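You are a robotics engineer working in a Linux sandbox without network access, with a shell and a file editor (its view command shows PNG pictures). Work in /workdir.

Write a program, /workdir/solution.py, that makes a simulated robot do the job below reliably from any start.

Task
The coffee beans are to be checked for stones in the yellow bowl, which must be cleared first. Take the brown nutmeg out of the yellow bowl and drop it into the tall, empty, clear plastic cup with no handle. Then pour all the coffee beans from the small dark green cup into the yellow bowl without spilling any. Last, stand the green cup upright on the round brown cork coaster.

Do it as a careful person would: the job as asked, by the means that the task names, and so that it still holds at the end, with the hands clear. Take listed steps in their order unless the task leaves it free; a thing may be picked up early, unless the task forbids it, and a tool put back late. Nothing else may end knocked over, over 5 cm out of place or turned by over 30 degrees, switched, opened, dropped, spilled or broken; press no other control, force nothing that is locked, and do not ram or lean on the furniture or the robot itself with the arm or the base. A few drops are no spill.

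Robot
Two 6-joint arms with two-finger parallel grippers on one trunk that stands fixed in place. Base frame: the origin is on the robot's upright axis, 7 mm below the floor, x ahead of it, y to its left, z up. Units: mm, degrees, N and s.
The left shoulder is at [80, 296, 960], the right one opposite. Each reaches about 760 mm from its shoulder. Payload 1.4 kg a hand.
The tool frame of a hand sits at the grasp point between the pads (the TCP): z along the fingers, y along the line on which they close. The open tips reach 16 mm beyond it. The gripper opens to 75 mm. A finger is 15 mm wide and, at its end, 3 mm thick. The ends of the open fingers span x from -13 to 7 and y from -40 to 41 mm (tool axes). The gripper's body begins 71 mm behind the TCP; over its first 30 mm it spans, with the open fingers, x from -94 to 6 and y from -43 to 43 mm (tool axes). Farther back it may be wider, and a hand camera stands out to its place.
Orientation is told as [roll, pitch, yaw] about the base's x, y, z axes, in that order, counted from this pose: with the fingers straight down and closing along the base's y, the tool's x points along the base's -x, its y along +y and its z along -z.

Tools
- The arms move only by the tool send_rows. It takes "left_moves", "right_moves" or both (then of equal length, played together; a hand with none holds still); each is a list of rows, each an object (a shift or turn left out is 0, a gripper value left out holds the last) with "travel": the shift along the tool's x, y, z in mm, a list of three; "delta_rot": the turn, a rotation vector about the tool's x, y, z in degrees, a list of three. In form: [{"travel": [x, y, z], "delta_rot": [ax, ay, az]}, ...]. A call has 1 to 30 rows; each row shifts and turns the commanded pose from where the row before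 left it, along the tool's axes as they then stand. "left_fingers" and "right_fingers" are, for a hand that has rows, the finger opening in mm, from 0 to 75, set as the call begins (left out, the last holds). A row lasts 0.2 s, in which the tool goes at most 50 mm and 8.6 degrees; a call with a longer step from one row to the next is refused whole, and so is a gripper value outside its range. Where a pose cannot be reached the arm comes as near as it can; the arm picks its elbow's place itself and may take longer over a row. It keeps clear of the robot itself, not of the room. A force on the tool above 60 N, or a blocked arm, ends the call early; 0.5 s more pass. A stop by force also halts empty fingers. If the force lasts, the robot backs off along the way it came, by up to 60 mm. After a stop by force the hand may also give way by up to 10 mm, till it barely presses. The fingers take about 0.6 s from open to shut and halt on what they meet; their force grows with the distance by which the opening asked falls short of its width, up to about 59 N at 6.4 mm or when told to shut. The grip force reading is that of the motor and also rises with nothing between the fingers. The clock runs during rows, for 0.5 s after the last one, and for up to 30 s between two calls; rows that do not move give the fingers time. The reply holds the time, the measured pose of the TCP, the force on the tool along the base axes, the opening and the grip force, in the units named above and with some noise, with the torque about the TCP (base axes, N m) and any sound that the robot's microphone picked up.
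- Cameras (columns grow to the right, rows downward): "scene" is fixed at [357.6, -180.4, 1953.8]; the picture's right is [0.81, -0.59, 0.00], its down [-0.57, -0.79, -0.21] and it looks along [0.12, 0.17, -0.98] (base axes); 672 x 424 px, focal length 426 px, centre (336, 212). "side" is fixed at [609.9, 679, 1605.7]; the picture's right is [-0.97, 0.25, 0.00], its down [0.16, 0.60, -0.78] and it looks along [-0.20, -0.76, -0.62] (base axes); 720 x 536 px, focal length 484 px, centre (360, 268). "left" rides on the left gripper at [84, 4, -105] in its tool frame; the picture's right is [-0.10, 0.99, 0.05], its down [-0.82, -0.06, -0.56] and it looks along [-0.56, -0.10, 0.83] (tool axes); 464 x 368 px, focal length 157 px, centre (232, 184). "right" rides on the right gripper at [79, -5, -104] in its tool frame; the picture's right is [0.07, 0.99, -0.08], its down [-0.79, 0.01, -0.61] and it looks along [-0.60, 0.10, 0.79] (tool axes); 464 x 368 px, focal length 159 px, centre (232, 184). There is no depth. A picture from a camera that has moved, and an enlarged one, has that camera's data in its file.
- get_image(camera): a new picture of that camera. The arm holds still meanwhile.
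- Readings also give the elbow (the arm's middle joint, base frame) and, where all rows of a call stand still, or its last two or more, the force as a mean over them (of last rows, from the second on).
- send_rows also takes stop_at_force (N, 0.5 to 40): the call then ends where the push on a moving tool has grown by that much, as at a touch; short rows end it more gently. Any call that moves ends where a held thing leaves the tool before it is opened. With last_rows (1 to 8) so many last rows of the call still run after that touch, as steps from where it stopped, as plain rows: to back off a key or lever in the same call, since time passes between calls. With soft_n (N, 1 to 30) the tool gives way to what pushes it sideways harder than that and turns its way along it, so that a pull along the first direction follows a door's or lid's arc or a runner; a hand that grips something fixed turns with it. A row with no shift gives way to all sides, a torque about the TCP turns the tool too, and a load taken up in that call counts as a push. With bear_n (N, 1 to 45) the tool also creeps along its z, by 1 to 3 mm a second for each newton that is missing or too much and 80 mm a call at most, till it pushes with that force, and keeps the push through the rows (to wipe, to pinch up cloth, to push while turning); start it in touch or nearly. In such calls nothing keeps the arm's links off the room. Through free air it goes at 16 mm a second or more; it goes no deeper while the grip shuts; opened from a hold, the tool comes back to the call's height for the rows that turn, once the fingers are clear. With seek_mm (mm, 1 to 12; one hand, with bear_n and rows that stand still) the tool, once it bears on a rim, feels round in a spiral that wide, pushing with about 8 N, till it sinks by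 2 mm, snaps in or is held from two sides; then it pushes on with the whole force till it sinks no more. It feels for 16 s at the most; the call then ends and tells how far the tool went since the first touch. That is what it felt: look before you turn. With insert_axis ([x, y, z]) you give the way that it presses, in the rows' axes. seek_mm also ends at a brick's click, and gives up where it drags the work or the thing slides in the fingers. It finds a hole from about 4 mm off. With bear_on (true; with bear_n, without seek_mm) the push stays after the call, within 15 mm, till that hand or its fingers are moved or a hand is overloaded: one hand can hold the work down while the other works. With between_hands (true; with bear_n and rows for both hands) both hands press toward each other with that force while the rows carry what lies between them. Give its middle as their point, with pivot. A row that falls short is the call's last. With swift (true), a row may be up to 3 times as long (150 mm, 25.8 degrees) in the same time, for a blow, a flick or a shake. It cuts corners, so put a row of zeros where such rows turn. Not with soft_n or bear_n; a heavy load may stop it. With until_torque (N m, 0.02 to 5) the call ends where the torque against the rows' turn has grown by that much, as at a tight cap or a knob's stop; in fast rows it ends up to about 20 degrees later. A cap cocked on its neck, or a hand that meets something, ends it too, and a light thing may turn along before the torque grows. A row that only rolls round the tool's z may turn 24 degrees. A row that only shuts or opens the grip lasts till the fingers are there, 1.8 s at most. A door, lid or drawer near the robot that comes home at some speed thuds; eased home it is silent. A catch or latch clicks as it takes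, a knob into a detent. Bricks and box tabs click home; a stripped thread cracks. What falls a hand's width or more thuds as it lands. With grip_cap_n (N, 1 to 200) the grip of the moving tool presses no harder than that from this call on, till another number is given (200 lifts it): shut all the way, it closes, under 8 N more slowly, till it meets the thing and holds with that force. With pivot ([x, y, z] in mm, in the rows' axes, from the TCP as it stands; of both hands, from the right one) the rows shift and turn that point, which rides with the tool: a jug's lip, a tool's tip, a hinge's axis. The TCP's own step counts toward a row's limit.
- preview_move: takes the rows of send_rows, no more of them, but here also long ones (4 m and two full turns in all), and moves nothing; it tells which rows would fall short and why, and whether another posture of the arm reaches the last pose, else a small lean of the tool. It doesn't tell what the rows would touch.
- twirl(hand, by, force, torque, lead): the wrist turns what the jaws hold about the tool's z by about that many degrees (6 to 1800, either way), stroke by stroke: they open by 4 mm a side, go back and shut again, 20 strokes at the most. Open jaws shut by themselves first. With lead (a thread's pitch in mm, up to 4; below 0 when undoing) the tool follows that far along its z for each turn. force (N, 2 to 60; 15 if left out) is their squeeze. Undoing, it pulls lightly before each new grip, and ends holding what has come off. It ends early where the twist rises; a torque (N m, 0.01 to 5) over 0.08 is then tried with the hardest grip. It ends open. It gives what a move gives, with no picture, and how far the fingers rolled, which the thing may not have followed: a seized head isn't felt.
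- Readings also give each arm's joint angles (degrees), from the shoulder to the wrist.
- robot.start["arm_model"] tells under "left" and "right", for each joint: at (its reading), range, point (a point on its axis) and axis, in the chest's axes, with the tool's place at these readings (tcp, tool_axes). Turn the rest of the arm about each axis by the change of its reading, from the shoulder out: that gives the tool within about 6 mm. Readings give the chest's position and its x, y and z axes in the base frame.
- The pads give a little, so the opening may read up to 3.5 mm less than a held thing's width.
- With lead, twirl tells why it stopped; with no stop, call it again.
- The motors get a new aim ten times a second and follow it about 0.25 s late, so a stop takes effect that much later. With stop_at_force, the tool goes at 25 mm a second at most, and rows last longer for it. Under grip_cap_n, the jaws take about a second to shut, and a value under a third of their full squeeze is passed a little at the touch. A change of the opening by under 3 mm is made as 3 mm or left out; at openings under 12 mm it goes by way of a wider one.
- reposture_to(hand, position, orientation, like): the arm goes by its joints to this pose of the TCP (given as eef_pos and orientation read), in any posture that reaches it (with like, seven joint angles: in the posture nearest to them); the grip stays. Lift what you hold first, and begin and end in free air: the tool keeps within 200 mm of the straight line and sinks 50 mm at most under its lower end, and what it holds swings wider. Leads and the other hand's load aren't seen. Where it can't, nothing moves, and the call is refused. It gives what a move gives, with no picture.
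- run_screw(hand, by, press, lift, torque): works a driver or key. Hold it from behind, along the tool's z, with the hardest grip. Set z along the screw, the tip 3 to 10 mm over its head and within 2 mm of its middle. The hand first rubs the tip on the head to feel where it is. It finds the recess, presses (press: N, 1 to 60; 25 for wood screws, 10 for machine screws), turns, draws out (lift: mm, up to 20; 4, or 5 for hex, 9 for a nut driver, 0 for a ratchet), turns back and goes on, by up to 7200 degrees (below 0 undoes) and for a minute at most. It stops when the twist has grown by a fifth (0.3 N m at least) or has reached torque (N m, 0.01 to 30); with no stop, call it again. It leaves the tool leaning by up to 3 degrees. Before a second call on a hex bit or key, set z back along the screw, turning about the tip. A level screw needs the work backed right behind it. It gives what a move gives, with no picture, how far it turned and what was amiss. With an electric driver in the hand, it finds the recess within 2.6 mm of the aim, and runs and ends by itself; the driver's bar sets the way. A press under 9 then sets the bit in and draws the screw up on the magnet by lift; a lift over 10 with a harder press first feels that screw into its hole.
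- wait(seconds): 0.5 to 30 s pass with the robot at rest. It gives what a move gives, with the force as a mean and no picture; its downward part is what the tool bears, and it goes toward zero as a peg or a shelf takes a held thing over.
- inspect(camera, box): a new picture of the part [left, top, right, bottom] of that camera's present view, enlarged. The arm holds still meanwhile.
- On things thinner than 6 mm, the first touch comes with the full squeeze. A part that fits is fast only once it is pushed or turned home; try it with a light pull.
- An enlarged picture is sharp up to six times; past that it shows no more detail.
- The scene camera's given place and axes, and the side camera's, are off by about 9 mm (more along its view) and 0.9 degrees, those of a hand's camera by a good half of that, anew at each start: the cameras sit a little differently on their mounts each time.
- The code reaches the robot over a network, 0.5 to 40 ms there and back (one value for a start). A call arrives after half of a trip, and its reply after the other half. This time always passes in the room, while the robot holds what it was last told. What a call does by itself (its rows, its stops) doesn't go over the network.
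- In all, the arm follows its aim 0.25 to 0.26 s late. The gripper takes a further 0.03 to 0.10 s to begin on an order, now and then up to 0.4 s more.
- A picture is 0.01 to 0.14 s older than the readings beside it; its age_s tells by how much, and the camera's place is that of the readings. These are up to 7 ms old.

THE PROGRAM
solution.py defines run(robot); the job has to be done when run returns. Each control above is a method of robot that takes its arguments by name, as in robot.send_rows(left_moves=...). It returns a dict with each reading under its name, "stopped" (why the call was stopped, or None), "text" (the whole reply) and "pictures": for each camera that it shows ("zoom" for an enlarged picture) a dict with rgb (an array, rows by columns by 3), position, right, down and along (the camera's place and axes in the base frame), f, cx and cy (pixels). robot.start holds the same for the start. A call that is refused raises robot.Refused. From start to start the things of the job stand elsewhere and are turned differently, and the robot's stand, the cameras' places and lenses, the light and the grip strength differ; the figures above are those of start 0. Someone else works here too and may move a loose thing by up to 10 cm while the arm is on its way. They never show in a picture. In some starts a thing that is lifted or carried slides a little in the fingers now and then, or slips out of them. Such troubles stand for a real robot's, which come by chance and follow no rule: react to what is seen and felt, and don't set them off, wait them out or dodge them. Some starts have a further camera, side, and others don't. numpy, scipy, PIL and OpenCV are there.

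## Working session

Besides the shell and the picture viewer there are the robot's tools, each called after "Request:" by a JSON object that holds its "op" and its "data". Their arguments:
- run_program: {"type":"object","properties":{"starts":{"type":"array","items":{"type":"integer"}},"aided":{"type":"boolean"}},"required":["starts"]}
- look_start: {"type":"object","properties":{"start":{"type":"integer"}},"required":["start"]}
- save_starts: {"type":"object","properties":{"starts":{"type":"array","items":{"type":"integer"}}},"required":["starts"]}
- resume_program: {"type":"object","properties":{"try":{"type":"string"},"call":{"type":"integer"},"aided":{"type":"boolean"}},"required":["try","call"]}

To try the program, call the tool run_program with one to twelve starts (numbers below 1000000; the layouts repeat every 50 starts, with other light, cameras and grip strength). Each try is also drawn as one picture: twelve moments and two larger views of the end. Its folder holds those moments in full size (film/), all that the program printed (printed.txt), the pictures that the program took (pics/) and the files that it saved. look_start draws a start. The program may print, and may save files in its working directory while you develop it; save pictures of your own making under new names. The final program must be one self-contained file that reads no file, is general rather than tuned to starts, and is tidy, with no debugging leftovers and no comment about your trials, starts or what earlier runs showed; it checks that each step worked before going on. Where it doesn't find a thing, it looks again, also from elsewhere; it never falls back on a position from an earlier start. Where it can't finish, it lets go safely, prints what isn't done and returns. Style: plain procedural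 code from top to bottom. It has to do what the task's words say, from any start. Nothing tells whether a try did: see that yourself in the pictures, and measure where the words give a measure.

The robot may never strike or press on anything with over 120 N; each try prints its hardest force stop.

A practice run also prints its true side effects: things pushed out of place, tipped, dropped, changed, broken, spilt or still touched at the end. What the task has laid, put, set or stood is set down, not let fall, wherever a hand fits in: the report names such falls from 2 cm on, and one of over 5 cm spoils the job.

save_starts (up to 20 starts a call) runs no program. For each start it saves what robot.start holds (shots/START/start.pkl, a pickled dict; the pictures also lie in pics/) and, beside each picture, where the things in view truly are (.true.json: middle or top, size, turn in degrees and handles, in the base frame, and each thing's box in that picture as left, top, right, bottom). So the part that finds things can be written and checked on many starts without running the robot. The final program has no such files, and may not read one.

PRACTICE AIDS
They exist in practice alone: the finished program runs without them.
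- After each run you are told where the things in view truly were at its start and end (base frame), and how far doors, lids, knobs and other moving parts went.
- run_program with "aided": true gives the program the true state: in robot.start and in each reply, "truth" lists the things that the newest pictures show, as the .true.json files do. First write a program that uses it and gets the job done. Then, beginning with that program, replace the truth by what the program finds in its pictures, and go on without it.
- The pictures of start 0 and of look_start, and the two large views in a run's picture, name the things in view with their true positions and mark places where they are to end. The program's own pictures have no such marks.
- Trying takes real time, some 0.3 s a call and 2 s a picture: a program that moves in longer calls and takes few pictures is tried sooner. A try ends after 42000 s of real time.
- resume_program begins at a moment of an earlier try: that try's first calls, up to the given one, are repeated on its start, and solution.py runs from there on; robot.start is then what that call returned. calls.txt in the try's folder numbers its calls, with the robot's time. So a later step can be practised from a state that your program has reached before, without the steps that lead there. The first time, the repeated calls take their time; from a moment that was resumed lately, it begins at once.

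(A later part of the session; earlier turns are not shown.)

View /workdir/dev/m.png

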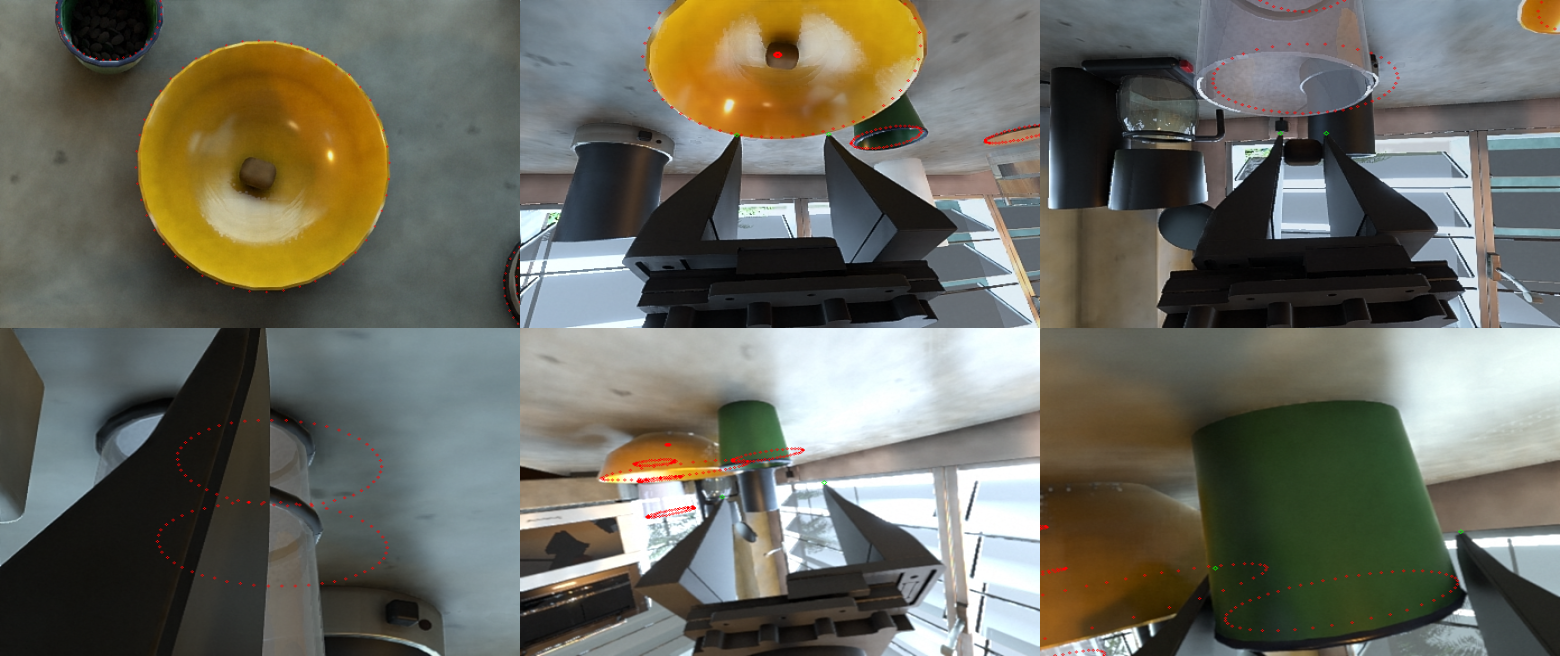

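```bash
cd /workdir/dev && wc -l *.py && cat b.sh ed.py lg.sh sm.sh && cat kin.py vis.py
```

```text
  269 act.py
   37 calib.py
   10 common.py
   34 e2.py
   41 e3.py
   17 e4.py
    4 ed.py
   39 exp_base.py
   65 harness.py
  110 kin.py
    9 mont.py
   22 off.py
  296 plan.py
   45 search.py
   17 shape.py
    6 show.py
   21 stats.py
  296 steps.py
   10 t2.py
   12 t3.py
   14 t4.py
   12 t5.py
    8 t6.py
   12 t7.py
   11 t8.py
    9 t9.py
   20 t_scene.py
  299 vis.py
 1745 total
cd /workdir/dev; cat kin.py vis.py act.py plan.py steps.py $1 > ../solution.py; python3 -m py_compile ../solution.py
def sub(f,a,b):
    s=open(f).read(); assert s.count(a)==1,(f,s.count(a),a); open(f,'w').write(s.replace(a,b))
def cut(f,a,b,new):
    s=open(f).read(); i=s.index(a); j=s.index(b,i) if b else len(s); open(f,'w').write(s[:i]+new+s[j:])
cat /workdir/runs/$1*/log.txt | sed "s/{'.*_fingers': /{/; s/, 'grip_cap_n'//; s/<function.*> )//; s/  */ /g; s/\[ /[/g" | cut -c1-${2:-190}
for d in /workdir/runs/$1*; do echo "--- $(basename $d)"; grep -E "!!|-> (False|None)|Error|reach|leaves|left the|stop|block|slip" $d/log.txt | grep -v "choose_\|calibrate" | sed "s/  */ /g; s/\[ /[/g; s/\.0//g" | cut -c1-${3:-200} | head -${2:-10}; done
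import numpy as np
import cv2
from scipy import ndimage
from scipy.optimize import least_squares
from scipy.spatial.transform import Rotation

UP = np.array([0.0, 0.0, 1.0])
FINGERS_DOWN = np.diag([-1.0, 1.0, -1.0])
HANDS = ("left", "right")


def unit(vector):
    return vector / np.linalg.norm(vector)


def angle_between(a, b):
    return np.degrees(np.arccos(np.clip(unit(a) @ unit(b), -1, 1)))


def turn(vector):
    """Rotation matrix of a rotation vector in degrees."""
    return Rotation.from_rotvec(np.asarray(vector, float), degrees=True).as_matrix()


def turn_of(matrix):
    """Rotation vector in degrees of a rotation matrix."""
    return Rotation.from_matrix(matrix).as_rotvec(degrees=True)


def about(axis, degrees):
    """Rotation matrices about one axis, for an angle or an array of angles."""
    vectors = np.multiply.outer(degrees, axis)
    return turn(vectors.reshape(-1, 3)).reshape(np.shape(degrees) + (3, 3))


def attitude(heading, lean):
    """Tool axes: fingers down, leant forward, then turned to the heading. Leant forward, the camera is below the fingers."""
    return about(UP, heading) @ about([0, -1, 0], lean) @ FINGERS_DOWN


def read_pose(reply, hand):
    axes = Rotation.from_euler("xyz", reply[hand + "_orientation"], degrees=True).as_matrix() @ FINGERS_DOWN
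    return np.array(reply[hand + "_eef_pos"], float), axes


def build_arm(start, hand):
    """Link lengths, joint zeros and joint ranges of one arm, from the robot's own model."""
    model = start["arm_model"][hand]
    used = [i for i, axis in enumerate(model["axis"]) if any(axis)]
    chest = np.array(start["chest position"], float)
    point = np.array(model["point"], float)[used] + chest
    axis = np.array(model["axis"], float)[used]
    tcp, axes = np.array(model["tcp"], float) + chest, np.array(model["tool_axes"], float).T
    wrist = point[5] + axis[5] * ((point[4] - point[5]) @ axis[5])
    ahead = np.cross(axis[1], UP)
    chain = [point[1], point[2], point[3], wrist]
    arm = {
        "base": np.array([point[0][0], point[0][1], point[1][2]]),
        "shoulder": (point[1] - point[0]) @ ahead,
        "links": [np.linalg.norm(np.cross(b - a, axis[1])) for a, b in zip(chain, chain[1:])],
        "wrist": axes.T @ (wrist - tcp),
        "sign": np.sign([axis[0][2], 1, 1, 1, axis[4] @ np.cross(axes[:, 2], axis[1]), axis[5] @ axes[:, 2]]),
        "zero": np.zeros(6),
        "range": np.array(model["range"], float)[used],
    }
    arm["zero"] = np.array(model["at"], float)[used] - solve_arm(arm, tcp, axes)[0]
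    return arm


def solve_arm(arm, tcp, axes):
    """Joint angles, spare reach in mm, and the places of elbow, forearm's end, wrist and wrist motor for tool poses."""
    upper, fore, neck = arm["links"]
    wrist = tcp + axes @ arm["wrist"]
    offset = wrist - arm["base"]
    swing = np.arctan2(offset[..., 1], offset[..., 0])
    ahead = np.stack([np.cos(swing), np.sin(swing), 0 * swing], -1)
    side = np.cross(UP, ahead)
    along = axes[..., 2]
    pitch = np.arctan2(-along[..., 2], (along * ahead).sum(-1)) + np.pi / 2
    splay = np.arcsin(np.clip((along * side).sum(-1), -1, 1))
    neck_way = ahead * np.sin(pitch)[..., None] + UP * np.cos(pitch)[..., None]
    hinge = np.cross(side, neck_way)
    roll = np.arctan2(-(axes[..., 1] * hinge).sum(-1), (axes[..., 0] * hinge).sum(-1))
    cuff = wrist - neck * neck_way
    shoulder = arm["base"] + arm["shoulder"] * ahead
    out, high = ((cuff - shoulder) * ahead).sum(-1), (cuff - shoulder)[..., 2]
    span = np.hypot(out, high)
    bend = np.arccos(np.clip((span ** 2 - upper ** 2 - fore ** 2) / (2 * upper * fore), -1, 1))
    lift = np.arctan2(out, high) - np.arctan2(fore * np.sin(bend), upper + fore * np.cos(bend))
    elbow = shoulder + upper * (ahead * np.sin(lift)[..., None] + UP * np.cos(lift)[..., None])
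    angles = np.degrees(np.stack([swing, lift, bend, pitch - lift - bend, splay, roll], -1))
    return angles * arm["sign"] + arm["zero"], upper + fore - span, np.stack([elbow, cuff, wrist, wrist - 52 * hinge], -2)


def tool_pose(arm, angles):
    """Tool poses for rows of joint angles; the inverse of solve_arm."""
    swing, lift, bend, tip, splay, roll = np.radians((np.atleast_2d(angles) - arm["zero"]) * arm["sign"]).T
    slopes = np.cumsum([lift, bend, tip], 0).T
    out, high = arm["shoulder"] + np.sin(slopes) @ arm["links"], np.cos(slopes) @ arm["links"]
    wrist = arm["base"] + np.stack([out * np.cos(swing), out * np.sin(swing), high], -1)
    neck = Rotation.from_euler("ZY", np.stack([swing, slopes[:, 2]], -1))
    axes = (neck * Rotation.from_euler("XZ", np.stack([-splay, roll], -1))).as_matrix()
    return wrist - axes @ arm["wrist"], axes


def arm_slack(arm, tcp, axes):
    """How far tool poses are from the arm's limits (degrees of a joint or mm of reach); below 0 is out of reach."""
    angles, spare, _ = solve_arm(arm, tcp, axes)
    ends = np.minimum(angles - arm["range"][:, 0], arm["range"][:, 1] - angles).min(-1)
    return np.minimum(ends, spare)


# ---------------------------------------------------------------- pictures

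CIRCLE = np.array([[np.cos(a), np.sin(a), 0.0] for a in np.linspace(0, 2 * np.pi, 48, endpoint=False)])
PROFILES = {
    "bowl": [(85.0, 60.0), (78.0, 45.0), (69.5, 30.0), (59.0, 15.0), (36.0, 0.0)],
    "cup": [(35.2, 65.0), (36.0, 63.3), (28.7, 0.0)],
    "coaster": [(45.0, 6.0), (45.0, 4.0)],
}
SIZE_SPREAD = {"bowl": 0.01, "cup": 0.01, "coaster": 0.06, "shaker": 0.01, "nutmeg": 0.01}
THINGS = tuple(SIZE_SPREAD)
NUTMEG_MIDDLE = 9.0
SHAKER_RINGS = [(44.0, 50.0), (41.0, 3.0)]
SHAKER_TOP = (50.0, 151.0)
BOWL_FLOOR = 4.0
COASTER_TOP = 6.0
MAP_STEP = 8.0
MAP_CELLS = np.stack(np.meshgrid(np.arange(200, 1000, MAP_STEP), np.arange(-760, 760, MAP_STEP), indexing="ij"), -1)


def body(profile):
    """Points on the surface of a round thing, counted from the middle of its foot."""
    return np.vstack([CIRCLE * radius + UP * height for radius, height in profile])


def camera_axes(picture):
    return np.array([picture["right"], picture["down"], picture["along"]], float)


def project(picture, points):
    """Pixel positions (column, row) of points in the base frame."""
    seen = (np.asarray(points, float) - picture["position"]) @ camera_axes(picture).T
    return picture["f"] * seen[..., :2] / np.maximum(seen[..., 2:], 10.0) + [picture["cx"] - 0.5, picture["cy"] - 0.5]


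def rays(picture, pixels):
    flat = (np.asarray(pixels, float) - [picture["cx"] - 0.5, picture["cy"] - 0.5]) / picture["f"]
    return picture["along"] + flat @ camera_axes(picture)[:2]


def on_level(picture, pixels, height):
    """Where the pixels' rays meet a level plane; rays that miss it end far away."""
    way = rays(picture, pixels)
    drop = max(picture["position"][2] - height, 5.0)
    return picture["position"] + way * drop / np.maximum(-way[..., 2:], 1e-4)


def pixel_grid(picture):
    rows, columns = picture["rgb"].shape[:2]
    return np.dstack(np.meshgrid(np.arange(columns), np.arange(rows)))


def in_picture(picture, pixels, border=0):
    rows, columns = picture["rgb"].shape[:2]
    return ((pixels >= border) & (pixels <= [columns - 1 - border, rows - 1 - border])).all(-1)


def sample(image, pixels):
    """An image's values at pixel positions, 0 outside it."""
    return ndimage.map_coordinates(image, [pixels[..., 1], pixels[..., 0]], order=1)


def in_work_area(points):
    return (points[..., 0] > 280) & (points[..., 0] < 880) & (np.abs(points[..., 1]) < 680)


def true_colours(picture, table):
    """Hue, saturation and brightness after taking out the colour cast and the dimness that the grey counter shows."""
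    smooth = cv2.GaussianBlur(picture["rgb"].astype(np.float32), (0, 0), 0.7)
    spots = on_level(picture, pixel_grid(picture), table)
    greys = smooth[in_work_area(spots) & (spots[..., 0] > 380)]
    greys = greys[(greys.max(1) < 245) & (greys.min(1) > 60) & (greys.min(1) > 0.7 * greys.max(1))]
    if len(greys) > 500:
        cast = np.median(greys / greys.mean(1, keepdims=True), 0)
        smooth *= cast.min() / cast * np.clip(165 / np.median(greys), 1, 1.9)
    return cv2.cvtColor(smooth / 255, cv2.COLOR_RGB2HSV)


def colour_masks(picture, name, table):
    """The pixels that may belong to a thing, and those that have its typical colour."""
    hue, strength, light = np.moveaxis(picture["hsv"], -1, 0)
    if name == "cup":
        green = (hue > 72) & (hue < 175) & (strength > 0.24) & (strength * light > 0.03)
        blue_rim = (hue >= 175) & (hue < 260) & (strength > 0.24) & (light < 0.6)
        way = rays(picture, pixel_grid(picture))
        from_above = -way[..., 2] > 1.2 * np.hypot(way[..., 0], way[..., 1])
        to_green = cv2.distanceTransform(1 - cv2.medianBlur(green.astype(np.uint8), 5), cv2.DIST_L2, 3)
        near = to_green < 50 * picture["f"] / max(picture["position"][2] - table, 100.0)
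        beans = (light < 0.2) & from_above & near
        glossy = (hue > 80) & (hue < 160) & (strength > 0.17) & (light < 0.6) & near
        return green | (blue_rim | beans | glossy) & ~picture["hidden"], green
    if name == "coaster":
        tan = (hue > 15) & (hue < 58) & (strength > 0.26) & (light > 0.42)
        return tan, tan & (strength < 0.65)
    yellow = (hue > 15) & (hue < 64) & (strength > 0.36) & (strength * light > 0.2)
    return yellow, yellow & (strength > 0.62)


def blobs(mask, least):
    """Outer contours of a mask's patches, largest first."""
    mask = cv2.medianBlur(mask.astype(np.uint8), 3)
    contours = cv2.findContours(mask, cv2.RETR_EXTERNAL, cv2.CHAIN_APPROX_NONE)[0]
    return sorted((c[:, 0] for c in contours if cv2.contourArea(c) >= least), key=cv2.contourArea, reverse=True)


def hull_area(pixels):
    return cv2.contourArea(cv2.convexHull(pixels.astype(np.float32)))


def hull_mask(picture, pixels):
    corners = cv2.convexHull(np.clip(np.round(pixels), -9999, 9999).astype(np.int32))
    return cv2.fillConvexPoly(np.zeros(picture["rgb"].shape[:2], np.uint8), corners, 1) > 0


def outside_by(pixels, shape):
    """How far pixels lie outside the convex outline of other pixels."""
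    hull = shape[cv2.convexHull(shape.astype(np.float32), returnPoints=False)[:, 0]].astype(float)
    edges = np.roll(hull, -1, 0) - hull
    normals = np.stack([edges[:, 1], -edges[:, 0]], 1) / (np.linalg.norm(edges, axis=1, keepdims=True) + 1e-9)
    return (pixels @ normals.T - (hull * normals).sum(1)).max(1)


def placed(profile, pose):
    """Surface points of a round thing whose pose is the middle of its foot and the way its axis points."""
    axis = unit(pose[3:])
    across = unit(np.cross(axis, [0.6, 0.8, 0.0]))
    return pose[:3] + body(profile) @ np.array([across, np.cross(axis, across), axis])


def fit_outline(picture, name, contour, axis, axis_spread):
    """Fit a round thing to a contour. Gives its pose, how much of its outline is matched, and the fit's linear model."""
    edge = contour[(outside_by(contour, contour) > -1.2) & in_picture(picture, contour, 2)].astype(float)
    if len(edge) < 12:
        return None
    edge = edge[::max(1, len(edge) // 70)]
    way = rays(picture, (contour.min(0) + contour.max(0)) / 2)
    depth = 400.0
    for _ in range(4):
        pose = np.r_[picture["position"] + way * depth - axis * PROFILES[name][0][1] / 2, axis]
        depth *= np.sqrt(hull_area(project(picture, placed(PROFILES[name], pose))) / hull_area(contour))
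    noise = np.hypot(0.5, 0.4 * picture["f"] / max(depth, 50.0))

    def misfit(change):
        gaps = outside_by(edge, project(picture, placed(PROFILES[name], pose + change))) + 0.5
        return np.r_[gaps / noise, change[3:] / axis_spread]

    scale = [1, 1, 1, 0.02, 0.02, 0.02]
    fit = least_squares(misfit, np.zeros(6), loss="soft_l1", x_scale=scale, max_nfev=25, ftol=1e-3)
    fit = least_squares(misfit, fit.x, loss="cauchy", x_scale=scale, max_nfev=15, ftol=1e-3)
    gaps = fit.fun[:-3]
    good = np.abs(gaps) < 2.5
    slopes = np.stack([(misfit(fit.x + step)[:-3] - gaps) / step.sum() for step in np.diag(scale) * 0.05], 1)
    shape = project(picture, placed(PROFILES[name], pose + fit.x))
    around = contour[np.abs(outside_by(contour, shape) + 0.5) < 3.5 * noise]
    corners = cv2.convexHull(shape.astype(np.float32))[:, 0]
    lengths = np.linalg.norm(np.roll(corners, 1, 0) - corners, axis=1)
    in_view = sample(1 - picture["hidden"].astype(np.float32), (np.roll(corners, 1, 0) + corners) / 2) > 0.5
    length = max(lengths[in_view].sum(), min(0.5 * lengths.sum(), 350))
    areas = [(hull_mask(picture, pixels) & ~picture["hidden"]).sum() + 1 for pixels in (contour, shape)]

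    # Shade and blur shift a whole outline at once, so its points do not count as independent.
    weight = np.sqrt(8 / max(good.sum(), 8))
    gaps, slopes = gaps[good] * weight, slopes[good] * weight
    loose = 1.7 if name == "cup" else 1.0
    common = np.c_[slopes * [0.7, 0.7, 0.7, 0.02 * loose, 0.02 * loose, 0.02 * loose], slopes[:, :3] @ way * depth * 0.012 * loose]
    blunt = np.linalg.inv(np.linalg.cholesky(np.eye(len(gaps)) + common @ common.T + (weight * 0.7 / noise) ** 2))
    return {"pose": pose + fit.x, "eye": picture["position"], "match": 1.1 * len(around) / length,
            "fill": areas[0] / areas[1], "gaps": blunt @ gaps, "slopes": blunt @ slopes}


def coloured_patches(picture, name, table):
    """Contours of the larger patches that have a thing's colour."""
    possible, typical = colour_masks(picture, name, table)
    joined = cv2.morphologyEx(possible.astype(np.uint8), cv2.MORPH_CLOSE, np.ones((3, 3), np.uint8))
    share = {"cup": 0.15, "bowl": 0.3, "coaster": 0.7}[name]
    return [contour for contour in blobs(joined, 60)[:14] if typical[hull_mask(picture, contour)].mean() > share]


def sight_round(picture, name, level, doubt):
    """Find the bowl, the cup or the coaster standing on a level; doubt is the camera's error in mm and radians."""
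    best = None
    for contour in coloured_patches(picture, name, level):
        if not in_work_area(on_level(picture, contour, level)).any():
            continue
        fit = fit_outline(picture, name, contour, UP, 0.03)
        if fit is None or not in_work_area(fit["pose"]) or fit["match"] < 0.55 or not 0.7 < fit["fill"] < 1.15:
            continue
        away = fit["pose"][:3] - picture["position"]
        if name != "cup" and angle_between(away + UP * PROFILES[name][0][1], -UP) > 72:
            continue
        leeway = 8 + doubt[0] + doubt[1] * np.hypot(*away[:2]) + (0.08 + 1.5 * SIZE_SPREAD[name]) * abs(away[2])
        if abs(fit["pose"][2] - level) < leeway and angle_between(fit["pose"][3:], UP) < 15:
            if best is None or fit["match"] > best["match"]:
                best = fit
    return best


def bearing(picture, middle, height, noise, match):
    """A sighting that tells only the line of sight to a point that is some height above a thing's foot."""
    across = np.linalg.svd([middle - picture["position"]])[2][1:] / noise
    return {"pose": np.r_[middle - UP * height, UP], "eye": picture["position"], "match": match,
            "gaps": np.zeros(2), "slopes": np.c_[across, np.zeros((2, 3))]}


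def sight_nutmeg(picture, level):
    """Find the nutmeg: a compact, sharply bounded patch of its size that is redder than the bowl and the counter."""
    hue, strength, light = np.moveaxis(picture["hsv"], -1, 0)
    ball = 12.5 * (CIRCLE @ about([1, 0, 0], np.arange(0, 180, 30))).reshape(-1, 3)
    best = None
    for yellowest, palest in [(h, s) for h in range(24, 40, 2) for s in (0.22, 0.38)]:
        brown = (hue > 3) & (hue < yellowest) & (strength > palest) & (light > 0.1) & ~picture["hidden"]
        brownish = ((hue > 3) & (hue < yellowest + 3) & (strength > 0.7 * palest)).astype(np.float32)
        for contour in blobs(brown, 30)[:25]:
            middle = on_level(picture, (contour.min(0) + contour.max(0)) / 2, level + NUTMEG_MIDDLE)
            size = hull_area(contour) / max(hull_area(project(picture, middle + ball)), 1)
            if not in_work_area(middle) or not 0.55 < size < 1.7:
                continue
            patch = hull_mask(picture, contour)
            border = sample(brownish, contour.mean(0) + 1.4 * (contour - contour.mean(0))).mean()
            sides = cv2.minAreaRect(contour)[1]
            match = brown[patch].mean() * min(size, 1 / size) ** 0.5 * min(1, 1.5 * min(sides) / max(sides)) * (1 - 0.6 * border)
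            if np.percentile((light * strength)[patch], 75) > 0.1 and np.median(hue[patch]) > 12 and match > (best["match"] if best else 0.6):
                best = bearing(picture, middle, NUTMEG_MIDDLE, 2.0, match)
                best["turn"] = cv2.minAreaRect(on_level(picture, contour, middle[2])[:, :2].astype(np.float32))[2]
    return best


def sight_shaker(picture, level):
    """Find the tall clear cup by the two dark rings round its lower part."""
    grey = cv2.GaussianBlur(picture["rgb"].astype(np.float32).mean(2), (0, 0), 0.6)
    size = 2 * int(6 * picture["f"] / max(picture["position"][2] - level, 150.0)) + 3
    around = cv2.morphologyEx(grey, cv2.MORPH_CLOSE, cv2.getStructuringElement(cv2.MORPH_ELLIPSE, (size, size)))
    plain = cv2.medianBlur(picture["hsv"][..., 1], 5) < 0.3
    lines = np.clip(1 - grey / (around + 1) - 0.03, 0, 0.3) / 0.3 * (around > 70) * plain
    rings = body(SHAKER_RINGS)[::2]
    spots = np.stack(np.meshgrid(np.arange(300, 820, 3.0), np.arange(-670, 670, 3.0), level), -1).reshape(-1, 3)
    spots = spots[in_picture(picture, project(picture, spots)) & ((spots - picture["position"]) @ picture["along"] > 50)]
    best = None
    for first in range(0, len(spots), 8000):
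        part = spots[first:first + 8000]
        scores = np.sqrt(sample(lines, project(picture, part[:, None] + rings)).reshape(len(part), 2, -1).mean(2).prod(1))
        if scores.max() > (best["match"] if best else 0.43):
            best = bearing(picture, part[scores.argmax()] + UP * 26, 26, 3.0, scores.max())
    return best


def sight(picture, name, level, doubt):
    if name in PROFILES:
        return sight_round(picture, name, level, doubt)
    return sight_nutmeg(picture, level) if name == "nutmeg" else sight_shaker(picture, level)


# ---------------------------------------------------------------- the estimate of where things and cameras are

SLOTS = {"table": slice(0, 1), "bowl": slice(1, 4), "cup": slice(4, 7), "coaster": slice(7, 10), "shaker": slice(10, 13),
         "nutmeg": slice(13, 16), "scene": slice(16, 22), "side": slice(22, 28), "left": slice(28, 34), "right": slice(34, 40)}


def first_belief(shoulder_height):
    """Mean and covariance of the counter's height, each thing's x, y and size, and each camera's turn and shift."""
    mean, spread = np.zeros(40), np.zeros(40)
    mean[0], spread[0] = shoulder_height - 80, 10
    for name in THINGS:
        mean[SLOTS[name]], spread[SLOTS[name]] = [0, 0, 1], [900, 900, SIZE_SPREAD[name]]
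    for camera in ("scene", "side"):
        spread[SLOTS[camera]] = [0.7, 0.7, 0.7, 8, 8, 14]
    for hand in HANDS:
        spread[SLOTS[hand]] = [3, 3, 3, 8, 8, 8]
    return mean, np.diag(spread ** 2)


def corrected(picture, error, pivot):
    """The picture with its camera turned about the pivot and shifted by the camera's error."""
    twist = turn(error[:3])
    right, down, along = camera_axes(picture) @ twist.T
    position = pivot + twist @ (picture["position"] - pivot) + error[3:]
    return dict(picture, position=position, right=right, down=down, along=along)


def fuse(mean, covariance, camera, pivot, sightings, heights):
    """Update the estimate with one picture's sightings. Gives mean, covariance and how badly they disagreed."""
    before = mean[SLOTS[camera]]
    root = np.linalg.cholesky(covariance)

    def misfit(steps):
        state = mean + root @ steps
        error = state[SLOTS[camera]]
        back = turn(before[:3]) @ turn(error[:3]).T
        parts = [steps]
        for name, fit in sightings.items():
            x, y, size = state[SLOTS[name]]
            foot = back @ (np.array([x, y, state[0] + heights[name]]) - pivot - error[3:]) + pivot + before[3:]
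            pose = np.r_[fit["eye"] + (foot - fit["eye"]) / size, back @ UP * np.linalg.norm(fit["pose"][3:])]
            parts.append(fit["gaps"] + fit["slopes"] @ (pose - fit["pose"]))
        return np.concatenate(parts)

    fit = least_squares(misfit, np.zeros(len(mean)), method="lm", max_nfev=400, ftol=1e-4)
    return mean + root @ fit.x, root @ np.linalg.inv(fit.jac.T @ fit.jac) @ root.T, 2 * fit.cost
```

```bash
cd /workdir/dev && cat act.py harness.py
```

```text
# ---------------------------------------------------------------- moving

GRIP_FORCE = 30
FINGER_TIP = np.array([7.0, 1.0, 16.0])  # a shut finger's corner nearest the hand camera, in tool axes


def table_height(job):
    return job["mean"][0]


def as_true(job, hand, tcp, axes):
    """The true tool poses that go with readings, as far as the cameras tell."""
    error = job["mean"][SLOTS[hand]]
    return tcp + error[3:], turn(error[:3]) @ axes


def hand_pose(job, hand):
    return as_true(job, hand, *read_pose(job["reply"], hand))


def as_read(job, hand, tcp, axes):
    """The readings that go with true tool poses."""
    error = job["mean"][SLOTS[hand]]
    return tcp - error[3:], turn(error[:3]).T @ axes


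def slack(job, hand, tcp, axes):
    return arm_slack(job["arms"][hand], *as_read(job, hand, tcp, axes))


def opening(job, hand):
    return job["reply"][hand + "_width"]


def straight(start, goal, mm=30.0, degrees=6.0):
    """Poses along a straight line, no farther apart than given."""
    twist = turn_of(start[1].T @ goal[1])
    count = int(max(np.linalg.norm(goal[0] - start[0]) / mm, np.linalg.norm(twist) / degrees)) + 1
    return [(start[0] + (goal[0] - start[0]) * k / count, start[1] @ turn(twist * k / count)) for k in range(1, count + 1)]


def send(job, hand, aims, **options):
    """Lead the motors' aim through poses given as readings. Tells whether it got through unstopped."""
    aims = list(aims)
    while aims:
        rows = []
        while aims and len(rows) < 30:
            last_tcp, last_axes = job["aims"][hand]
            steps = straight((last_tcp, last_axes), aims[0], 45.0, 8.0)
            if len(steps) == 1:
                aims.pop(0)
            tcp, axes = job["aims"][hand] = steps[0]
            rows.append({"travel": (last_axes.T @ (tcp - last_tcp)).tolist(), "delta_rot": turn_of(last_axes.T @ axes).tolist()})
        reply = job["reply"] = job["robot"].send_rows(**{hand + "_moves": rows}, **options)
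        if reply["stopped"] or "out of reach" in reply["text"]:
            job["aims"][hand] = read_pose(reply, hand)
        if reply["stopped"]:
            return False
    return True


def droop(job, hand):
    """How far friction and load hold the tool below its aim."""
    return np.clip(job["aims"][hand][0][2] - read_pose(job["reply"], hand)[0][2], -20, 20)


def follow(job, hand, poses, offset):
    """Lead the tool through true poses, aiming beside them by as much of the offset as the arm reaches."""
    tcp, axes = as_read(job, hand, *map(np.array, zip(*poses)))
    for share in (1.0, 0.5, 0.0):
        if arm_slack(job["arms"][hand], tcp + share * offset, axes).min() > 0.2:
            break
    return send(job, hand, zip(tcp + share * offset, axes))


def move(job, hand, tcp, axes, mm=10.0, within=3.5, corrections=3):
    """Go straight to a pose, by so many mm a row, and work off what friction and sag leave. Tells whether the tool got there."""
    here = hand_pose(job, hand)
    offset = UP * (0.8 * droop(job, hand) if droop(job, hand) * (tcp[2] - here[0][2]) > 0 or abs(tcp[2] - here[0][2]) < 4 else 0)
    going = follow(job, hand, straight(here, (tcp, axes), mm), offset)
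    outward = unit((tcp - job["arms"][hand]["base"]) * [1, 1, 0])
    stretched = np.clip(1.2 - solve_arm(job["arms"][hand], *job["aims"][hand])[1] / 150, 0, 1)
    for _ in range(corrections):
        miss = tcp - hand_pose(job, hand)[0]
        miss -= stretched * (miss @ outward) * outward  # a stretched arm answers a small step outward with a jump in height
        if not going or np.linalg.norm(miss * [2, 2, 1]) < within:
            break
        offset = np.clip(offset + 0.8 * miss, -20, 20)
        going = follow(job, hand, [(tcp, axes)], offset)
    return going and np.linalg.norm(tcp - hand_pose(job, hand)[0]) < within + 9


def set_fingers(job, hand, width, force=200, rows=2):
    send(job, hand, [job["aims"][hand]] * rows, **{hand + "_fingers": width}, grip_cap_n=force)
    return opening(job, hand)


# ---------------------------------------------------------------- looking

def hand_shadow(job, hand, picture, with_cup=True):
    """The pixels of a hand camera that its own gripper covers, with a margin."""
    tcp, axes = hand_pose(job, hand)
    half = opening(job, hand) / 2
    finger = np.array([[9, -2, 18], [9, 5, 18], [-8, -2, 18], [-8, 5, 18], [9, -2, -58], [9, 32, -45], [-95, -2, -48], [-95, 32, -48]])
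    slide = np.array([[x, y, z] for x in (9, -95) for y in (-half - 32, half + 32) for z in (-54, -70)])
    parts = [(finger + [0, half, 0]) * [1, side, 1] for side in (-1, 1)] + [slide]
    if with_cup and job["holder"] == hand:
        parts.append(placed(np.add(PROFILES["cup"], [2, 0]), job["held"]))
    return np.any([hull_mask(picture, project(picture, tcp + part @ axes.T)) for part in parts], 0)


def arms_shadow(job, picture, margin):
    """The pixels of a fixed camera that the arms cover, with a margin in mm."""
    mask = np.zeros(picture["rgb"].shape[:2], np.uint8)
    for hand in HANDS:
        middles, radii = robot_balls(job, hand, *hand_pose(job, hand), tool_balls(job, hand))
        sizes = (radii + margin) * picture["f"] / np.maximum((middles - picture["position"]) @ picture["along"], 100)
        for pixel, size in zip(np.clip(project(picture, middles), -9999, 9999), sizes):
            cv2.circle(mask, (int(pixel[0]), int(pixel[1])), int(size), 1, -1)
    return mask > 0


def located(job, camera, raw):
    """A picture with its camera's place corrected by what is known of its errors."""
    pivot = raw["position"]
    if camera in HANDS:
        pivot, axes = read_pose(job["reply"], camera)
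        raw = dict(raw, position=raw["position"] + axes @ job["mounts"][camera])
    return dict(corrected(raw, job["mean"][SLOTS[camera]], pivot), pivot=pivot)


def shoot(job, camera, around=None):
    """A new picture as the camera gives it: the whole view, or enlarged round some points."""
    robot = job["robot"]
    if around is not None:
        view = robot.start["pictures"][camera]
        if camera in HANDS:
            (old_tcp, old_axes), (tcp, axes) = read_pose(robot.start, camera), read_pose(job["reply"], camera)
            view = corrected(view, np.r_[turn_of(axes @ old_axes.T), tcp - old_tcp], old_tcp)
        pixels = project(located(job, camera, view), around)
        full = np.array(view["rgb"].shape[1::-1], float)
        size = full * max((np.ptp(pixels, axis=0) / full).max(), 1 / 6)
        if size[0] < 0.9 * full[0]:
            corner = np.clip((pixels.min(0) + pixels.max(0) - size) / 2, 0, full - size)
            return robot.inspect(camera=camera, box=[int(v) for v in np.r_[corner, corner + size]])["pictures"]["zoom"]
    return robot.get_image(camera=camera)["pictures"][camera]


def prepared(job, camera, raw):
    picture = located(job, camera, raw)
    picture["hsv"] = true_colours(picture, table_height(job))
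    picture["hidden"] = hand_shadow(job, camera, picture) if camera in HANDS else arms_shadow(job, picture, 8)
    return picture


def foot(job, name):
    """The middle of a thing's foot."""
    return np.r_[job["mean"][SLOTS[name]][:2], table_height(job) + job["heights"][name]]


def loosened(covariance, slot, spreads):
    extra = np.zeros(len(covariance))
    extra[SLOTS[slot]] = np.square(spreads)
    return covariance + np.diag(extra)


def forget(job, name, height=0.0):
    """Take it that a thing may be anywhere."""
    job["known"].discard(name)
    job["heights"][name] = height
    job["covariance"] = loosened(job["covariance"], name, [300, 300, 0])


def reconcile(job, camera, pivot, sightings):
    """Update the estimate by the likeliest account of a picture: all stands as before, or a thing was moved or badly seen."""
    accounts = [(*fuse(job["mean"], job["covariance"], camera, pivot, sightings, job["heights"]), sightings)]
    for name in sightings if accounts[0][2] > 20 else ():
        free = loosened(job["covariance"], name, [80, 80, 0])
        mean, covariance, cost = fuse(job["mean"], free, camera, pivot, sightings, job["heights"])
        accounts.append((mean, covariance, cost + 14, sightings))
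        others = {other: fit for other, fit in sightings.items() if other != name}
        free = sum(loosened(0 * free, other, [80, 80, 0]) for other in others) + job["covariance"]
        for before, price in ((job["covariance"], 35), (free, 50)):
            mean, covariance, cost = fuse(job["mean"], before, camera, pivot, others, job["heights"])
            accounts.append((mean, covariance, cost + price, others))
    if len(accounts) > 4:
        free = sum(loosened(0 * free, name, [80, 80, 0]) for name in sightings) + job["covariance"]
        mean, covariance, cost = fuse(job["mean"], free, camera, pivot, sightings, job["heights"])
        accounts.append((mean, covariance, cost + 28, sightings))
    job["mean"], job["covariance"], _, trusted = min(accounts, key=lambda account: account[2])
    return trusted


def look(job, camera, names, around=None):
    """Take a picture and update the estimate from it. Gives the located picture, with the names of what it shows."""
    raw = shoot(job, camera, around)
    covariance = job["covariance"]
    if camera in HANDS:
        tcp, axes = read_pose(job["reply"], camera)
        gone = np.linalg.norm(tcp - job["looked_from"][camera][0])
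        turned = np.linalg.norm(turn_of(axes.T @ job["looked_from"][camera][1]))
        drift = np.repeat([0.1 + 0.002 * gone + 0.025 * turned, 0.7 + 0.02 * gone + 0.07 * turned], 3)
        covariance = loosened(covariance, camera, drift)
        job["looked_from"][camera] = (tcp, axes)
    spread = np.sqrt(np.diag(covariance))
    doubt = (3 * spread[SLOTS[camera]][5] + 2 * spread[0], 3 * np.radians(spread[SLOTS[camera]][:2].max()))
    picture = prepared(job, camera, raw)
    sightings = {name: sight(picture, name, table_height(job) + job["heights"][name], doubt) for name in names}
    sightings = {name: fit for name, fit in sightings.items()
                 if fit and job["counter"][map_cell(fit["pose"])] > 0 and (name not in job["known"] or np.linalg.norm((fit["pose"][:3] - foot(job, name))[:2]) < 180)}
    for name in sightings:
        covariance = loosened(covariance, name, [1.5, 1.5, 0.002])
    job["covariance"] = covariance
    if sightings:
        sightings = reconcile(job, camera, picture["pivot"], sightings)
    job["known"].update(sightings)
    return dict(picture, **located(job, camera, raw), shows=sightings)


def find_tip(picture, other, point):
    """A fingertip's pixel in a picture, given another in which that finger stands elsewhere; None if unclear."""
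    near, behind = (cv2.GaussianBlur(p["rgb"].astype(np.float32), (0, 0), 0.8).max(2) + 8 for p in (picture, other))
    behind = sample(behind, project(other, other["position"] + 500 * rays(picture, pixel_grid(picture)))) + 1
    ratio = near / behind
    ratio /= np.median(ratio[:len(ratio) // 4])
    expected, reach = project(picture, point), 0.13 * picture["f"]
    window = (np.abs(pixel_grid(picture) - expected - [0, reach / 2]) < [reach, 1.5 * reach]).all(-1)
    patches = blobs(window & (ratio < 0.72), 0.05 * reach ** 2)
    if not patches:
        return None
    top = patches[0][patches[0][:, 1] <= patches[0][:, 1].min() + 1]
    tip = np.array([top[:, 0].mean(), top[:, 1].min() - 0.5])
    backdrop = sample(behind, tip + CIRCLE[:, :2] * 0.15 * reach)
    return tip if backdrop.min() > 70 and np.abs(tip - expected).max() < 0.9 * reach else None


def calibrate_mount(job, hand):
    """Find how the hand camera sits from where it sees the fingertips, shut and open. Tells whether it could."""
    sights = []
    for width in (0, 75):
        half = set_fingers(job, hand, width) / 2
        tcp, axes = hand_pose(job, hand)
        picture = located(job, hand, shoot(job, hand, tcp + np.array([[7, -58, 16], [7, 58, 16]]) @ axes.T))
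        sights += [(picture, tcp + axes @ ((FINGER_TIP + [0, half, 0]) * [1, side, 1])) for side in ((-1, 1) if width else (0,))]
    found = [find_tip(picture, sights[0 if k else 1][0], tip) for k, (picture, tip) in enumerate(sights)]
    if any(pixel is None for pixel in found):
        return False
    fit = least_squares(lambda shift: np.ravel([project(picture, tip - axes @ shift) for picture, tip in sights]) - np.ravel(found), np.zeros(3))
    if np.abs(fit.fun).max() > 0.009 * picture["f"] or np.linalg.norm(fit.x) > 18:
        return False
    job["mounts"][hand] = job["mounts"][hand] + fit.x
    return True


def new_job(robot):
    """Everything that the steps share: the arms, their aims, the last reply and the estimate."""
    arms = {hand: build_arm(robot.start, hand) for hand in HANDS}
    poses = {hand: read_pose(robot.start, hand) for hand in HANDS}
    mean, covariance = first_belief(arms["left"]["base"][2])
    return {"robot": robot, "reply": robot.start, "arms": arms, "aims": dict(poses), "looked_from": dict(poses),
            "mounts": {hand: np.zeros(3) for hand in HANDS}, "mean": mean, "covariance": covariance,
            "heights": dict.fromkeys(THINGS, 0.0), "known": set(), "clutter": [], "counter": np.ones(MAP_CELLS.shape[:2]), "holder": None, "held": None}


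def heading_to(job, hand, point):
    way = point - job["arms"][hand]["base"]
    return np.degrees(np.arctan2(way[1], way[0]))


# ======== development harness
import pickle as _pk, traceback as _tb, types as _ty, time as _time
np.set_printoptions(precision=1, suppress=True, linewidth=220)
_L = {"f": None, "T": {}, "pics": [], "n": 0, "job": None}
def _log(*a):
    print(*a, file=_L["f"], flush=True)
def _true(n):
    t = _L["T"].get({"bowl": "yellow bowl", "cup": "coffee bean cup", "shaker": "shaker cup"}.get(n, n))
    return None if t is None else np.array(t["centre"])
def _wrap(robot, name):
    def call(**kw):
        r = getattr(robot, name)(**kw); _L["n"] += 1
        for t in r.get("truth") or []:
            o = _L["T"].get(t["name"])
            if o and t["centre"][2] > 800 and t["name"] != "nutmeg" and not (t["name"] == "coffee bean cup" and _L["job"]["holder"]) and np.linalg.norm(np.array(o["centre"]) - t["centre"]) > 2.5: _log("   !! moved", t["name"], o["centre"], t["centre"])
            _L["T"][t["name"]] = t
        if name == "send_rows":
            h = "left" if "left_moves" in kw else "right"
            extra = [l for l in r["text"].split("\n") if not l.startswith(("left_", "right_", "t:", "chest", "left joints", "right joints"))]
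            p, R = read_pose(r, h); j = _L["job"]; a = j["aims"][h]; c = _L["T"].get("coffee bean cup"); note = ""
            if j["holder"] == h and c:
                tp, tR = as_true(j, h, p, R); ax = tR @ j["held"][3:]; mid = tp + tR @ j["held"][:3] + 32.5 * ax
                note = f"cuperr{(np.array(c['centre']) - _true('bowl') - mid + foot(j, 'bowl') + 30.5 * UP).round().astype(int)} tilt {c['tilt']}/{angle_between(ax, UP):.0f}"
                lip = placed([(34, 65)], np.r_[np.array(c['centre']) - 32.5 * ax, ax]); lip = lip[lip[:, 2].argmin()] - _true('bowl') + 30.5 * UP
                if c["tilt"] > 60: note += f" lip{lip.round().astype(int)}"
            _log(f"#{_L['n']} {h[0]} t{r['t']:.0f} n{len(kw[h+'_moves'])}", p.round().astype(int), "e", (p - a[0]).round().astype(int), "q", np.delete(np.round(r[h + "_joint angles"]), 2).astype(int), "F", int(np.linalg.norm(r[h + "_wrist_force"])), "w", r[h + "_width"],
                 kw.get(h + "_fingers", ""), r["stopped"] or "", extra or "", note)
        for k, p in (r.get("pictures") or {}).items():
            j = _L["job"]
            _L["pics"].append({"n": _L["n"], "cam": kw.get("camera"), "pic": p, "truth": dict(_L["T"]), "job": _pk.loads(_pk.dumps({k: ({a: b for a, b in v.items() if a not in ("pictures", "truth")} if k == "reply" else v) for k, v in j.items() if k != "robot"}))})
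        return r
    return call
_new_job, _look, _fuse, _run = new_job, look, fuse, run
def new_job(robot):
    _L["job"] = _new_job(robot); return _L["job"]
def fuse(*a):
    r = _fuse(*a); _L["costs"].append(round(r[2])); return r
def look(job, camera, *a, **k):
    _L["costs"] = []; p = _look(job, camera, *a, **k); m = job["mean"]
    _log(f"#{_L['n']} LOOK", camera, " ".join(f"{n}({f['match']:.2f}){foot(job, n)[:2] - (0 if _true(n) is None else _true(n)[:2])}x{m[SLOTS[n]][2]:.3f}" for n, f in p["shows"].items()), "z", round(m[0], 1), "err", m[SLOTS[camera]], _L["costs"])
    return p
def _short(v):
    if callable(v): return "f"
    if isinstance(v, np.ndarray): return str(v) if v.size < 8 else "arr"
    if isinstance(v, dict): return "{" + ",".join(f"{k}:{_short(x)}" for k, x in v.items()) + "}" if len(v) < 9 and "rgb" not in v and "gaps" not in v else "."
    if isinstance(v, (tuple, list)): return "(" + ",".join(map(_short, v)) + ")" if len(v) < 6 else f"list{len(v)}"
    return f"{v:.2f}" if isinstance(v, (float, np.floating)) else str(v)[:40]
def _trace(name):
    f = globals()[name]
    def g(*a, **k):
        t = _time.process_time(); r = f(*a, **k); _log("  ==", name, _short(a[1:]), "->", _short(r), f"{_time.process_time()-t:.1f}s"); return r
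    globals()[name] = g
for _n in "calibrate_mount settle find take_nutmeg drop_nutmeg take_cup measure_held_cup pour set_cup_down approach beans_in_cup travel choose_grip choose_stopover survey clear_bowl pour_beans stand_cup nutmeg_in_shaker".split():
    if _n in globals(): _trace(_n)
def run(robot):
    _L["f"] = open("log.txt", "w"); _L["T"] = {t["name"]: t for t in robot.start.get("truth") or []}
    proxy = _ty.SimpleNamespace(start=robot.start, Refused=robot.Refused, **{n: _wrap(robot, n) for n in ("send_rows", "get_image", "inspect", "wait", "preview_move")})
    try:
        _run(proxy)
    except Exception:
        _log(_tb.format_exc()); print(_tb.format_exc()[-600:])
    finally:
        _pk.dump(_L["pics"], open("pics.pkl", "wb"))
```

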